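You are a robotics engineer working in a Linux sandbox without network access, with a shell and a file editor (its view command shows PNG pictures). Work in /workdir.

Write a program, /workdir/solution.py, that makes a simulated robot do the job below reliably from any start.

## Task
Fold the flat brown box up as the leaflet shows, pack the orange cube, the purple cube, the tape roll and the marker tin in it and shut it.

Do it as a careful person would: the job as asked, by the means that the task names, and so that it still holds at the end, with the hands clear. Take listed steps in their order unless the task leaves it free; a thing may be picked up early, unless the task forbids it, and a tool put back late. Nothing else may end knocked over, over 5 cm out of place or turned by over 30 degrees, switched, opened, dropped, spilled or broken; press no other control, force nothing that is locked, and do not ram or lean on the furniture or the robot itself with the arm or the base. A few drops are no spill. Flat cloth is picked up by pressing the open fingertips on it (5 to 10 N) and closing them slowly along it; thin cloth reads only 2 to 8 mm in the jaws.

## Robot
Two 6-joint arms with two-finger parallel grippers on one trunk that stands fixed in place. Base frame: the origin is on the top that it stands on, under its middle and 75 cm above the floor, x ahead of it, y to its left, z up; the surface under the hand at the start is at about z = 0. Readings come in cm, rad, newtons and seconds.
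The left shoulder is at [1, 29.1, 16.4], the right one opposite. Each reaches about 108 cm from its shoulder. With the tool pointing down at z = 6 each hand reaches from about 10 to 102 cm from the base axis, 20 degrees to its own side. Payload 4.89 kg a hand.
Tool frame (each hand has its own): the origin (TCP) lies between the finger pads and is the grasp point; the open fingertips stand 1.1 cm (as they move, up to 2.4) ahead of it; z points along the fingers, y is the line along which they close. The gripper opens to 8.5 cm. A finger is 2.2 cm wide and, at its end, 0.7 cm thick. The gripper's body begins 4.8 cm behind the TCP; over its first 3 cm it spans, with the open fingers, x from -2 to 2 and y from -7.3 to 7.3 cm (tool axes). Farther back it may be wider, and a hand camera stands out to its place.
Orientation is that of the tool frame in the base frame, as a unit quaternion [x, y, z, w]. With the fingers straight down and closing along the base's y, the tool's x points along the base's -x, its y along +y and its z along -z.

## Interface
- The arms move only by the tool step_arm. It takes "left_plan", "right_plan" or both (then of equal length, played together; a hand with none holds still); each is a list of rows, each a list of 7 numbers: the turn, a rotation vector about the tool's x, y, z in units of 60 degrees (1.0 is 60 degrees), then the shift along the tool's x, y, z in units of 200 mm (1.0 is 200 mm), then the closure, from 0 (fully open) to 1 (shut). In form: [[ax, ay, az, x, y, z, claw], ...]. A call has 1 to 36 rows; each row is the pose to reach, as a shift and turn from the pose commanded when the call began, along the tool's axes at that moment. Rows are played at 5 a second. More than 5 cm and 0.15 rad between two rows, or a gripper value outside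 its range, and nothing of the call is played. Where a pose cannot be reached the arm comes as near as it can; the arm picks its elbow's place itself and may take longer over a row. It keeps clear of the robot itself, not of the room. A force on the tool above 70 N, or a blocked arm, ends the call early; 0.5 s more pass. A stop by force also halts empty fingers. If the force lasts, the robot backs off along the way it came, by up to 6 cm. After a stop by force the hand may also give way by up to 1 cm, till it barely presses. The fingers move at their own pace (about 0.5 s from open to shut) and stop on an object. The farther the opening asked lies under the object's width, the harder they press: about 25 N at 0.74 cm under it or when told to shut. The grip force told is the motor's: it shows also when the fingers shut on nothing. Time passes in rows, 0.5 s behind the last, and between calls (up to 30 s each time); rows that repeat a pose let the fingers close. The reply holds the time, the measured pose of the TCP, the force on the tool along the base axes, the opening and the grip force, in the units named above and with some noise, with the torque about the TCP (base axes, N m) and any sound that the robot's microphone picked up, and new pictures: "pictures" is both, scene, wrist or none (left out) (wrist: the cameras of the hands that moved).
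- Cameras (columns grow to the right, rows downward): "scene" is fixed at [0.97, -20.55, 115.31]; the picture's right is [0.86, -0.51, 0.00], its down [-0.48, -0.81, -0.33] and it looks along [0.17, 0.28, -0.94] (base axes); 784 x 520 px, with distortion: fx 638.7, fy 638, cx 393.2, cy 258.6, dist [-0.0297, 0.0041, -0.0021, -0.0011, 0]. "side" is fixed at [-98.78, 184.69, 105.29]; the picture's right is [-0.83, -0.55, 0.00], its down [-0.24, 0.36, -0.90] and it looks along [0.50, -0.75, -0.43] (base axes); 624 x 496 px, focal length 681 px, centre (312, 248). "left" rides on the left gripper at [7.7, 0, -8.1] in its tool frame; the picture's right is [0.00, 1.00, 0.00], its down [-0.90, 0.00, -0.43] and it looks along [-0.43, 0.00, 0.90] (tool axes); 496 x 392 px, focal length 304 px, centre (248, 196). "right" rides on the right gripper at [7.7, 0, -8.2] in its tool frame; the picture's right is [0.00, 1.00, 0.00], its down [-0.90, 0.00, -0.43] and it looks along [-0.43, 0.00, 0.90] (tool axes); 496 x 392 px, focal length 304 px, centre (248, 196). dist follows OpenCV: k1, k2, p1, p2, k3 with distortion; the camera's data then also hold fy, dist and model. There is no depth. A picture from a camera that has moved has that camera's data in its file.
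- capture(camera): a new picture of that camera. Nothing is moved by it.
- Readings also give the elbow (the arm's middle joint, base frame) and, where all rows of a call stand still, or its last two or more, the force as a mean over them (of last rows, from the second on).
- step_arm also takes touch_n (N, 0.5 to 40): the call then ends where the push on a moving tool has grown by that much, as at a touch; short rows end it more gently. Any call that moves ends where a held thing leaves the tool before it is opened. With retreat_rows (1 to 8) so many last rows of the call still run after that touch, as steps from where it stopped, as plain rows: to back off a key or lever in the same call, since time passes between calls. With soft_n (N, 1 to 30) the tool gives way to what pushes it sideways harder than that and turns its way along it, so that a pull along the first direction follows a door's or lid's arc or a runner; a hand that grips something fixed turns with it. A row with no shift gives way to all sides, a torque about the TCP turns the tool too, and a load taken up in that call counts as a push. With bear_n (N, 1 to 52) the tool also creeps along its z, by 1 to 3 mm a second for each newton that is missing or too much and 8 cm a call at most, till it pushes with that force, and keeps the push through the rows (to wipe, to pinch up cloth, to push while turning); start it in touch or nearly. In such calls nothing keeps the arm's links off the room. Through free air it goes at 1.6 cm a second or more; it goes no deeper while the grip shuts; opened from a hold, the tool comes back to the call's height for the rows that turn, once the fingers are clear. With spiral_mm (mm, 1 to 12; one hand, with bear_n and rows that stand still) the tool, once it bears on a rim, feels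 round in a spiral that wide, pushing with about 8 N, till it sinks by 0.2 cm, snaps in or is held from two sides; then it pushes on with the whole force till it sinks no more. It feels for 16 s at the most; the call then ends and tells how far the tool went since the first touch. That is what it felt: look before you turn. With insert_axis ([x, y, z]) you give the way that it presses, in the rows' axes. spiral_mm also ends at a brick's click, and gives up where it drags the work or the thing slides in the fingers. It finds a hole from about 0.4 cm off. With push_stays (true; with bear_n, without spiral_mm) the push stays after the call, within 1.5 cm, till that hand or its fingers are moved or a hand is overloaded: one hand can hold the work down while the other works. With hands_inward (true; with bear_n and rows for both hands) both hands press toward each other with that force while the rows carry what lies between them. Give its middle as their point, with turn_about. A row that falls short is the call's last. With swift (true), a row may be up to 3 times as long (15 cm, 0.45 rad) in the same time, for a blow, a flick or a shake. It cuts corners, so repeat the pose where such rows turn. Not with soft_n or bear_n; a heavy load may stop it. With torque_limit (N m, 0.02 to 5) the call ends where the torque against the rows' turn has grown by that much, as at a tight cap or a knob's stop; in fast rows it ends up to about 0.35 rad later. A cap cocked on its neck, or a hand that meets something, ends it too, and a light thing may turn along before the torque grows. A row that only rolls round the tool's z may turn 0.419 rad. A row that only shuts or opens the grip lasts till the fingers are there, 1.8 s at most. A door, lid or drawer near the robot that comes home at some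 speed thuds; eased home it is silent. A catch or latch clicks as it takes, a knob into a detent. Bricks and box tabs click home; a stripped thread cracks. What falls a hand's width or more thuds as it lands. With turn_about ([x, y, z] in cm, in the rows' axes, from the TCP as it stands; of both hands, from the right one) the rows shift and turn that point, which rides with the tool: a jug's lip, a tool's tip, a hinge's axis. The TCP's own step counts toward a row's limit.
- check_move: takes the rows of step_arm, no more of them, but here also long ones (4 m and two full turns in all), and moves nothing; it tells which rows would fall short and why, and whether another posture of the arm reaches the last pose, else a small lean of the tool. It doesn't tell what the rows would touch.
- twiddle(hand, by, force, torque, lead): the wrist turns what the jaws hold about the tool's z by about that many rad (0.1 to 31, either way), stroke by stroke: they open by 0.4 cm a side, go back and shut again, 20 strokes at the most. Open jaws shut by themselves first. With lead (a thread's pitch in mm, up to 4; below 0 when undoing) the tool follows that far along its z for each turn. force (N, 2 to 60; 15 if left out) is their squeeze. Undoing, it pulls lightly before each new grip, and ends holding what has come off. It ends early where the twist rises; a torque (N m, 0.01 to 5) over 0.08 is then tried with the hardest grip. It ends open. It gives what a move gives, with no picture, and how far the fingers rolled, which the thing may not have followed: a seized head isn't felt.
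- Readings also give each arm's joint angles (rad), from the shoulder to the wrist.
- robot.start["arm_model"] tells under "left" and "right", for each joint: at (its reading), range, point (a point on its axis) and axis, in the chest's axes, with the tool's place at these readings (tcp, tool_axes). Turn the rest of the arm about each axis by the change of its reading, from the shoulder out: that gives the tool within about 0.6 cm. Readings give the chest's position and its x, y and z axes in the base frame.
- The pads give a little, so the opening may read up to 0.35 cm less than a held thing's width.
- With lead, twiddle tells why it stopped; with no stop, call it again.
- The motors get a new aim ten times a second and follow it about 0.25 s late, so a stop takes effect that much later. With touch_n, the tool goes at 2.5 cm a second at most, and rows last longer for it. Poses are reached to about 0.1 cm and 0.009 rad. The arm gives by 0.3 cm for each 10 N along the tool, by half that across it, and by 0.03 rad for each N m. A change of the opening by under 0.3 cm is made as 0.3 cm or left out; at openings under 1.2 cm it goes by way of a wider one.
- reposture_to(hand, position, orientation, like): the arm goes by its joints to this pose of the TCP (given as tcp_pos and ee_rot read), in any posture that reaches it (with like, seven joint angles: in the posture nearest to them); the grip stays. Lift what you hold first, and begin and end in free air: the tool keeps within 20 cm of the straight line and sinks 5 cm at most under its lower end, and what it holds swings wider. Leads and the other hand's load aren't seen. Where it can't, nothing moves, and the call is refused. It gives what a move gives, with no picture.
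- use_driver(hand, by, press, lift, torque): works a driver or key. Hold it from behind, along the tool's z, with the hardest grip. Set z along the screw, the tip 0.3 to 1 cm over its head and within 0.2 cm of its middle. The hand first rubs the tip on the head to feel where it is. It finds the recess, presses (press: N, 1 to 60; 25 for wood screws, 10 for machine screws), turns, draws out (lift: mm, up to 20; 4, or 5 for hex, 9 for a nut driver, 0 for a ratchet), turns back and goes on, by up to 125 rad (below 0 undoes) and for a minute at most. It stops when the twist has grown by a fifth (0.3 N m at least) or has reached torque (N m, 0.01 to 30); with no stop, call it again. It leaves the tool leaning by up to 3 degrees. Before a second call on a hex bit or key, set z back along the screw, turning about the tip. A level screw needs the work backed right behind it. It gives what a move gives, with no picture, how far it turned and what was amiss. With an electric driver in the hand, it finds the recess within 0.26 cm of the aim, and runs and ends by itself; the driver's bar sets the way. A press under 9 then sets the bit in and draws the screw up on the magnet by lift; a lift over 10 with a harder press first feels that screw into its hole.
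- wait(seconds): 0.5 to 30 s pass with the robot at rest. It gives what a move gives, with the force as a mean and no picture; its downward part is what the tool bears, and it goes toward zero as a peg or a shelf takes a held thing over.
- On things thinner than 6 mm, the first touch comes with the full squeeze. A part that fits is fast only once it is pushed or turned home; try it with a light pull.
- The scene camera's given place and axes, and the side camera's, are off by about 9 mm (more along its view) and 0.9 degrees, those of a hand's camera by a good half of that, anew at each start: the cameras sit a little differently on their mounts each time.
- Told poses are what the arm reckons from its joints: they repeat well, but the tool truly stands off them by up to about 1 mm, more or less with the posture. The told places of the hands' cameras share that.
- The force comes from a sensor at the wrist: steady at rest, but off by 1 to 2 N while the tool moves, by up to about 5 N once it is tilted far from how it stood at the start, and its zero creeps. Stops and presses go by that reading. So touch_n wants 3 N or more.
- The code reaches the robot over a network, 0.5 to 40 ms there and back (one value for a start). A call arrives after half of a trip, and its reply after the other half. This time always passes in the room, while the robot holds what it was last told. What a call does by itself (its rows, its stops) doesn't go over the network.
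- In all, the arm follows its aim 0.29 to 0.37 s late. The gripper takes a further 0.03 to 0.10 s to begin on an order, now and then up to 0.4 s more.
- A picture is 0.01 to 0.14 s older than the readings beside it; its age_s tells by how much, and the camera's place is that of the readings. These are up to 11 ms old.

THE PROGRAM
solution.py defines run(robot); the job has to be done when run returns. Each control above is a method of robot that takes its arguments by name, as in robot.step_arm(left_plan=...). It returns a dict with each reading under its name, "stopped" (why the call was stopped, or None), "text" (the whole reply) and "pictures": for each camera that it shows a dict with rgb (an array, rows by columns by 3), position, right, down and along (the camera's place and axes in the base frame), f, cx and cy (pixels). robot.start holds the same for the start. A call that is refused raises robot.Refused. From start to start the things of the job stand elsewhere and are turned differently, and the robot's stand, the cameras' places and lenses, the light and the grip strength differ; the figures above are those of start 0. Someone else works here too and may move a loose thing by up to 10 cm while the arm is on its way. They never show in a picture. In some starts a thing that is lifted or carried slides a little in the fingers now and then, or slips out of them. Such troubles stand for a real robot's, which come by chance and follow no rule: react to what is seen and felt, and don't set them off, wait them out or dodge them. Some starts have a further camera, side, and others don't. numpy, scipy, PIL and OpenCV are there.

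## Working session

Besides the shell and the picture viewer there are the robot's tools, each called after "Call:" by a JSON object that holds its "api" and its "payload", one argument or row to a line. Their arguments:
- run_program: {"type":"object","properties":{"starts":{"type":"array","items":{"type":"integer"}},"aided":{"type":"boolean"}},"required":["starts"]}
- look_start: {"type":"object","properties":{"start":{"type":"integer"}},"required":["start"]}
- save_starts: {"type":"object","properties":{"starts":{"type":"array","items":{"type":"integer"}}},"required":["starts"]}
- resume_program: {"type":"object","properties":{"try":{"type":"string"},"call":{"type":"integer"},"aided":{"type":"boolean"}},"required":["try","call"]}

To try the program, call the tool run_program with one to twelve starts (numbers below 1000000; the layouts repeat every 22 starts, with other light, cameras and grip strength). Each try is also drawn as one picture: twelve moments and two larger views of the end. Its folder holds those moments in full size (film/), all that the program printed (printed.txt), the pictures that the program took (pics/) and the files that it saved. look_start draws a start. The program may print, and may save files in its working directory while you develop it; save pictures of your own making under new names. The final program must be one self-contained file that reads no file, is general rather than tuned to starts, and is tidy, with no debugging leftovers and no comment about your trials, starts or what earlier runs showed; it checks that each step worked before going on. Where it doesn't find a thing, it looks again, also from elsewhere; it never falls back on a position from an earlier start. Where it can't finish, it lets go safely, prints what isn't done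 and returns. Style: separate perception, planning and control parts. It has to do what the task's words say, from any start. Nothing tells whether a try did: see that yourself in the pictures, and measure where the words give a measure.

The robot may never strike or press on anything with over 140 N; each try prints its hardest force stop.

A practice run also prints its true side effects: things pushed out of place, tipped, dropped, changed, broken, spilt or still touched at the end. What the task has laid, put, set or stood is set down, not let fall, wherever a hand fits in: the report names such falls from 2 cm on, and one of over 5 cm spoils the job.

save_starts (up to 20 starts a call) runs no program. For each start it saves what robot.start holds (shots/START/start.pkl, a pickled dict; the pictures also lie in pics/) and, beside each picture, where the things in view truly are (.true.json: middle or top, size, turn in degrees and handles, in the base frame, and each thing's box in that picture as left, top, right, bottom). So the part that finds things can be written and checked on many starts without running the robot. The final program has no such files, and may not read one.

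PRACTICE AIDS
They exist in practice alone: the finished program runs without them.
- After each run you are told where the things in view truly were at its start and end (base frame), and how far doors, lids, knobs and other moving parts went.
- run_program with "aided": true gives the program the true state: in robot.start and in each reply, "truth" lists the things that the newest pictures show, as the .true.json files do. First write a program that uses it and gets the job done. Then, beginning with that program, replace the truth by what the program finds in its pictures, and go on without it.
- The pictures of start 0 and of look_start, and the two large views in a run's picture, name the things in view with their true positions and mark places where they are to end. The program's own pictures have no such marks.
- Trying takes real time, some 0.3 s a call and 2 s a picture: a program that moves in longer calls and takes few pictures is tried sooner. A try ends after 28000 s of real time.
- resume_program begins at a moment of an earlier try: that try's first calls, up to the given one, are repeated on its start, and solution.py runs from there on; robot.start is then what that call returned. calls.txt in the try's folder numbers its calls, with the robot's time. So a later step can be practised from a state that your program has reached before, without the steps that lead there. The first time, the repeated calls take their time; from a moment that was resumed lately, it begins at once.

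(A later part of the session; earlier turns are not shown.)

View /workdir/view/a.png

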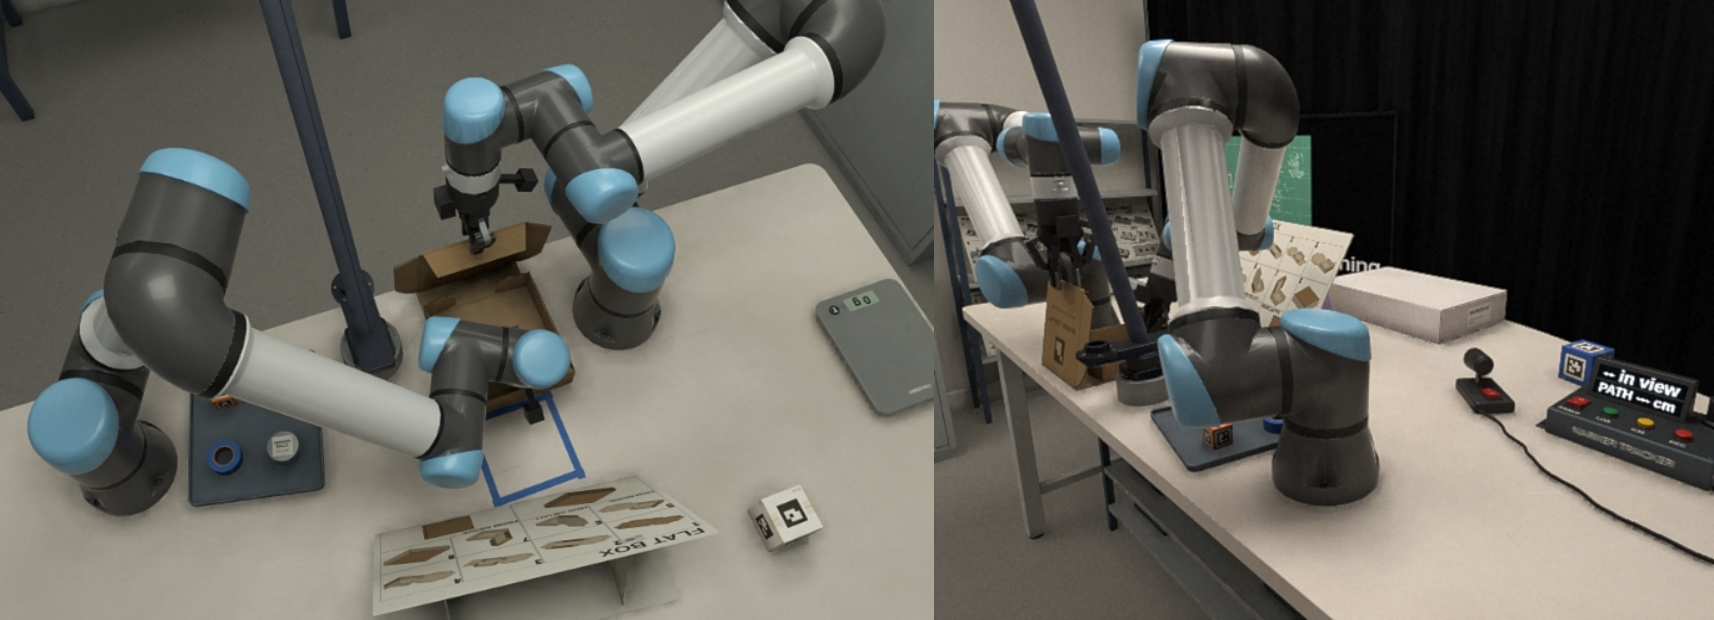

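```bash
cd /workdir; for r in runs/081_start*; do echo $r; grep -h "   grip \|back up\|T held\|wing push\|T wing" $r/printed.txt | cut -c1-170; done; grep -h "heard\|SOUND" runs/081_start*/printed.txt | cut -c1-150 | sort | uniq -c
```

```text
runs/081_start0
   grip 0.92 4.0
   grip 0.89 12.1
   back up [-0.   9.7 20. ] F [-0.6  4.6 -3.2] w 1.43 call 308
      T back up LBE=90.1 err=(-0.0, 0.4, 0, 0) flap=165.6 lid=-3.1
      T held err=(0.1, 0.4, 1, 1) flap=172.0 lid=20.0
      T wing LBE=86.4 Lwing=140.7 RBE=86.4 back=53.2 err=(-1.2, -0.8, -1, 1) lid=30.4
   wing push 5.0
      T wing Lwing=82.5 Rwing=147.1 back=48.7 err=(1.3, 1.1, 2, 3)
   wing push 5.3
   grip 0.0 20.1
runs/081_start11
   grip 0.84 25.5
   back up [ 0.   9.7 20.2] F [-1.3  6.6  2.4] w 1.36 call 345
      T back up err=(-0.1, 0.1, 0, 0) flap=164.9 lid=-2.2
      T held err=(-0.1, 0.1, 0, 2) flap=172.0 lid=24.4
      T wing LBE=86.0 Lwing=9.2 RBE=86.0 back=46.0 err=(-3.0, 1.4, -2, 7) lid=31.2
   wing push 1.1
      T wing Rwing=148.2 back=49.0 err=(-2.2, 1.4, -2, 5) lid=27.9
   wing push 4.8
   grip 0.87 3.1
   grip 0.56 28.1
   back up [-0.   9.6 20.1] F [-0.9  3.   4.5] w 1.27 call 414
      T back up err=(0.0, 0.0, 0, 0) flap=152.1 lid=58.5
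      T held err=(-0.0, 0.8, 0, 0) flap=172.0 lid=55.9
      T wing LBE=84.0 RBE=84.0 back=32.3 err=(-0.0, 2.3, 0, 0) lid=46.4
   wing push 0.4
   grip 0.84 3.5
   grip 0.56 7.1
   grip 0.65 27.8
   back up [-0.   9.6 20.1] F [-1.3  3.7  4.8] w 1.4 call 484
      T back up err=(0.0, 0.1, 0, 0) flap=152.9
      T held err=(-0.1, 0.8, 0, 0) flap=172.0 lid=51.4
      T wing Lwing=11.4 RBE=84.3 back=33.9 err=(0.0, 1.7, 0, 0) lid=46.5
   wing push 1.8
   grip 0.59 27.9
   back up [ 0.   9.6 20.1] F [-1.7  3.1  4.3] w 1.33 call 537
      T back up err=(-0.0, 0.0, 0, 0) flap=152.7 lid=57.2
      T held err=(-0.1, 0.8, 0, 0) flap=172.0 lid=53.2
      T wing RBE=84.0 back=32.8 err=(-0.0, 1.8, 0, 0) lid=47.7
   wing push 1.0
runs/081_start13
   grip 0.85 3.5
   grip 0.85 13.2
   back up [-0.   9.8 20.2] F [ 2.   7.8 -1.4] w 1.19 call 309
      T back up err=(0.1, 0.3, 0, 0) flap=167.1 lid=-3.5
      T held err=(0.0, 0.2, 0, 1) flap=172.0 lid=22.6
      T wing LBE=85.8 Lwing=148.2 RBE=85.8 back=45.5 err=(-2.4, 0.9, -2, 6) lid=33.6
   wing push 4.1
      T wing Lwing=87.2 Rwing=143.1 back=50.8 err=(-0.9, 1.1, -1, 3) lid=25.5
   wing push 5.2
   grip 0.54 33.9
   back up [-0.1  9.6 20.1] F [-0.9  3.9  3.5] w 1.29 call 392
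      T back up err=(0.2, 0.1, 0, 0) flap=152.8 lid=57.8
      T held err=(0.2, 0.8, 0, 0) flap=172.0 lid=55.5
      T wing LBE=83.2 Lwing=131.0 RBE=83.2 back=29.9 err=(0.2, 2.0, 0, 0) lid=50.3
   wing push 3.6
   grip 0.54 33.7
   back up [-0.1  9.6 20.1] F [0.2 4.1 4.1] w 1.19 call 445
      T back up err=(0.1, 0.3, 0, 0) flap=152.8 lid=60.1
      T held err=(0.1, 0.5, 0, 0) flap=172.0 lid=58.0
      T wing Lwing=87.3 back=28.4 err=(0.1, 1.0, 0, 0) lid=55.3
   wing push 0.6
   grip 0.65 32.2
   back up [-0.1  9.7 20.1] F [1.5 4.6 4.9] w 1.36 call 509
      T back up err=(0.2, 0.2, 0, 0) flap=154.7
      T held err=(0.1, 0.7, 0, 0) flap=172.0 lid=51.1
      T wing Lwing=144.3 back=35.0 err=(0.1, 1.5, 0, 0) lid=45.4
   wing push 4.0
runs/081_start3
   grip 0.87 16.8
   back up [-0.   9.7 20.1] F [ 1.   5.1 -0.4] w 1.29 call 322
      T back up Rwing=8.5 err=(-0.0, 0.4, 0, 0) flap=165.9 inner=90.9 lid=-3.1 rim=88.3
      T held err=(-0.1, 0.3, 0, 1) flap=172.0 lid=20.8
      T wing LBE=85.6 Lwing=143.9 RBE=85.6 back=43.8 err=(-2.8, 1.2, -1, 6) lid=34.8
   wing push 5.3
      T wing Lwing=84.4 Rwing=145.5 back=50.7 err=(0.1, 1.2, 0, 1) lid=25.4
   wing push 4.0
runs/081_start6
   grip 0.84 29.9
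   back up [-0.   9.8 20.1] F [2.4 7.9 2.4] w 1.28 call 316
      T back up err=(0.0, 0.1, 0, 0) flap=166.1 lid=-2.6
      T held err=(-0.1, 0.0, 0, 1) flap=172.0 lid=26.3
      T wing LBE=86.1 Lwing=146.7 RBE=86.1 back=47.0 err=(-2.3, 0.5, -1, 5) lid=33.0
   wing push 4.4
      T wing Lwing=86.2 Rwing=144.0 back=50.5 err=(-0.2, 1.0, 0, 2) lid=24.7
   wing push 4.6
runs/081_start9
   grip 0.85 39.7
      1    KEY 234 heard click, click
      2    KEY 235 heard click, click
      1    KEY 236 heard click, click
      1    KEY 264 heard click, click
      1    KEY 267 heard click, click
      1    KEY 400 heard thud
      1    SOUND 234 heard: click, click
      2    SOUND 235 heard: click, click
      1    SOUND 236 heard: click, click
      1    SOUND 264 heard: click, click
      1    SOUND 267 heard: click, click
      1    SOUND 400 heard: thud
```

```bash
cd /workdir; cat dev/ed.py; grep -n "pack \|took\|RETRY\|put \|SOUND\|STOP\|confirm\|pattern" runs/081_start3/printed.txt | tail -42 | cut -c1-200; cat dev/feas3.py
```

```text
def edit(p,pairs):
    p='/workdir/'+p; s=open(p).read()
    for a,b in pairs:
        assert s.count(a)==1,(a,s.count(a))
        s=s.replace(a,b)
    open(p,'w').write(s)
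def between(p,a,b,new):
    p='/workdir/'+p; s=open(p).read(); assert s.count(a)==1,(a,s.count(a)); i=s.index(a); j=s.index(b,i+1) if b else len(s)
    open(p,'w').write(s[:i]+new+s[j:])
176:      T confirm_box err=(0.1, -0.0, 0, 0)
182:   confirm 0.97 0.99 54.5 0.11 0.1
183:      T confirm_box err=(-0.1, 0.3, 0, 0)
194:STOP stopped in row 5 (left hand): the held thing left the tool; the commanded pose is now the measured one [ 1.47 -0.68  2.41  1.72  1.57 -0.02] [ 1.11  0.59  1.66  2.02  1.21 -2.17]
214:STOP stopped in row 5 (left hand): the held thing left the tool; the commanded pose is now the measured one [ 1.01 -0.68  1.95  1.47  1.69 -0.64] [1.02 0.79 0.78 0.94 1.07 2.85]
223:pack orange cube right 2.1 2.1 t 910
224:   pattern orange cube 1.0
225:RETRY the fingers do not pass the orange cube
227:   pattern orange cube 1.0
228:pack orange cube right 1.6 1.6 t 930
229:   pattern orange cube 1.0
230:   took orange cube 3.38 23.9 [0.6 1.1 3. ]
231:   confirm 1.0 1.0 17.0 0.07 0.0
232:      T confirm_box err=(0.0, -0.0, 0, 0)
233:   put orange cube [-3.72 -3.6   0.49] 3.38 [0.1 0.2 0.6]
234:   pattern orange cube 1.0
235:pack purple cube right 2.1 2.1 t 960
236:   pattern purple cube 1.0
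237:   took purple cube 3.38 24.0 [0.9 1.  3.2]
239:   SOUND 400 heard: thud
240:STOP stopped in row 27 (right hand): the held thing left the tool; the commanded pose is now the measured one [ 1.2  -0.08  1.21  0.93  1.81 -0.86] [-0.22 -0.24  1.98  2.11  1.4   2.39]
241:RETRY the right hand's move ended early (stopped in row 27 (right hand): the held thing left the tool; the commanded pose is now the measured one)
243:   pattern purple cube 1.0
244:RETRY there is no place with room for the purple cube
246:   pattern purple cube 0.62
247:RETRY there is no place with room for the purple cube
249:   pattern purple cube 0.62
250:RETRY there is no place with room for the purple cube
252:   pattern purple cube 0.62
253:RETRY there is no place with room for the purple cube
255:   pattern purple cube 0.62
256:RETRY there is no place with room for the purple cube
258:   pattern purple cube 0.62
259:RETRY there is no place with room for the purple cube
261:   pattern purple cube 0.62
262:RETRY there is no place with room for the purple cube
264:   pattern purple cube 0.62
265:RETRY there is no place with room for the purple cube
267:   pattern purple cube 0.62
268:RETRY there is no place with room for the purple cube
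270:   pattern purple cube 0.62
271:Stopped, because not in the box: purple cube, tape roll, marker tin. Not done: pack the goods; shut the box
import sys; sys.path.insert(0,'/workdir/dev')
from pp import *
import json,glob,time,io,contextlib
np.set_printoptions(precision=2,suppress=True,linewidth=200)
def short(n): return n.replace('right ','R').replace('left ','L').replace('front ear','FE').replace('back ear','BE')
def truth(st):
    sc=Scene()
    for f in sorted(glob.glob(f'/workdir/shots/{st}/pics/*.true.json')):
        t=json.load(open(f))
        for t in (t if isinstance(t,list) else t['things']):
            n=t['name']
            if n=='flat brown box': sc.box=planar(*t['centre'][:2],t['yaw'])
            elif n=='flat box leaflet': sc.leaflet=planar(*t['centre'][:2],t['yaw']+90)@pose([-LEAFLET_DEPTH/2,0,0])
            elif n in GOODS: sc.goods[n]=shifted(planar(*t['centre'][:2],t['yaw']),.4*Z)
            elif n=='goods tray': sc.tray=planar(*t['centre'][:2],t['yaw'])
    if st==8: sc.goods['tape roll']=shifted(planar(4.4,-26.4,16),.4*Z)
    if sc.tray is None: sc.tray=planar(*np.mean([T[:2,3] for T in sc.goods.values()],0),yaw_of(sc.goods['tape roll']))
    B=sc.box[1,3]<0; dx=5*(sc.box[1,3]>0 and st not in (8,15)); dy=45*(not B)
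    blocks=((planar(48.1+dx,10.1+dy,0),np.array([5.5,5.5,8])),(planar(28.3+dx,43.3+dy,-4),np.array([13,10,3.])),(planar(43.6+dx,-83.6+dy,142),np.array([5.5,8,9.])),(planar(77+dx,-39.8+dy,0),np.array([16,20,9.])))
    sc.clutter=Clutter(blocks_distance(GROUND,blocks)<0,9.0)
    return sc
def load(st):
    if st<100: return truth(st)
    rng=np.random.default_rng(st); B=st%4==3; pool=[3,7,11,17] if B else [k for k in range(20) if k not in (3,7,11,17)]
    while True:
        sc,a,b=(truth(int(k)) for k in rng.choice(pool,3)); j=lambda s:planar(*rng.normal(0,[s,s,3*s]))
        sc.box=sc.box@j(1.5); sc.leaflet=a.leaflet@j(1.5); J=b.tray@j(1.5)@np.linalg.inv(b.tray); sc.tray=J@b.tray; sc.goods={n:J@T for n,T in b.goods.items()}
        rim=apply(sc.tray,ring(TRAY_SIZE/2,.5,40,True)); lf=apply(sc.leaflet,LEAFLET_SOLID)
        if sc.furniture_distance(apply(sc.box,box_points(sc.angles))).min()>2 and leaflet_distance(rim,sc.leaflet).min()>2 and sc.clutter.distance(rim).min()>0 and sc.clutter.distance(lf).min()>0 and rod_distance(rim,footprints(8)).min()>-1 and sc.box[0,3]>7 and lf[:,0].min()>27: return sc
class FakeArms:
    reply={'time_s':0}
class Dry(Bench):
    moves=0
    def note(s,tag): s.moves+=1; s.out.append(f'{tag}({s.scene.box[0,3]:.0f},{s.scene.box[1,3]:.0f},{yaw_of(s.scene.box):.0f})')
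    def slide(s,way):
        hand,keys,count,claw=plan_slide(s.scene,way)
        if hand is None: raise Failed('no slide')
        s.scene.box=way[count-1]; s.note('>' if count==len(way) else '>part')
    def tow(s,way,*a): s.scene.box=way[-1]; s.note('tow')
    def inspect(s,*a): pass
def dry(st):
    sc=load(st); A=sc.angles; D=Dry(FakeArms,sc,None); D.out=[]; t0=time.time()
    def go(f,*a):
        with contextlib.redirect_stdout(io.StringIO()): p=D.make_room(f,*a)
        D.out.append(f'{short(p.stroke.name)[:6]}:{p.hand[0]}{p.room:.1f}'+('!!' if p.room<.8 else '')); return p
    try:
        while (t:=[n for n in ('right side','left side') if A[n]<70]): A[go(lambda:[flap_stroke(n,A) for n in t]).stroke.name]=84
        while (t:=[n for n in PANELS if 'ear' in n and A[n]<70]): A[go(lambda:[ear_stroke(n,A) for n in t]).stroke.name]=84
        go(lambda:[flap_stroke('inner',A)]); A.update(front=47,inner=23)
        go(lambda:[roll_stroke('roll',A)]); A.update(front=90,inner=90,rim=90)
        go(lambda:[flap_stroke('flap',A)]); A['flap']=62
        p=go(lambda:[lid_stroke('lid',A)]); A.update(HELD); H=(p.hand,p.work[-1])
        while (t:=[n for n in PANELS if 'wing' in n and A[n]<70]): A[go(lambda:[wing_stroke(n,A,*H) for n in t],H).stroke.name]=86
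        A.update(LET_GO)
        while sc.goods:
            n=next(n for n in GOODS if n in sc.goods); p=go(lambda:[pack_stroke(sc,n)]); del sc.goods[n]; sc.packed[n]=pose([*apply(p.work[1],[0,0,1.5])[:2],CARD])
        go(lambda:[shut_stroke('shut',A)])
    except Failed as e: D.out.append('FAILED '+str(e))
    print(st,D.moves,f'{time.time()-t0:.0f}s',' '.join(D.out),flush=True)
if __name__=='__main__':
    for st in map(int,sys.argv[1:]): dry(st)
```

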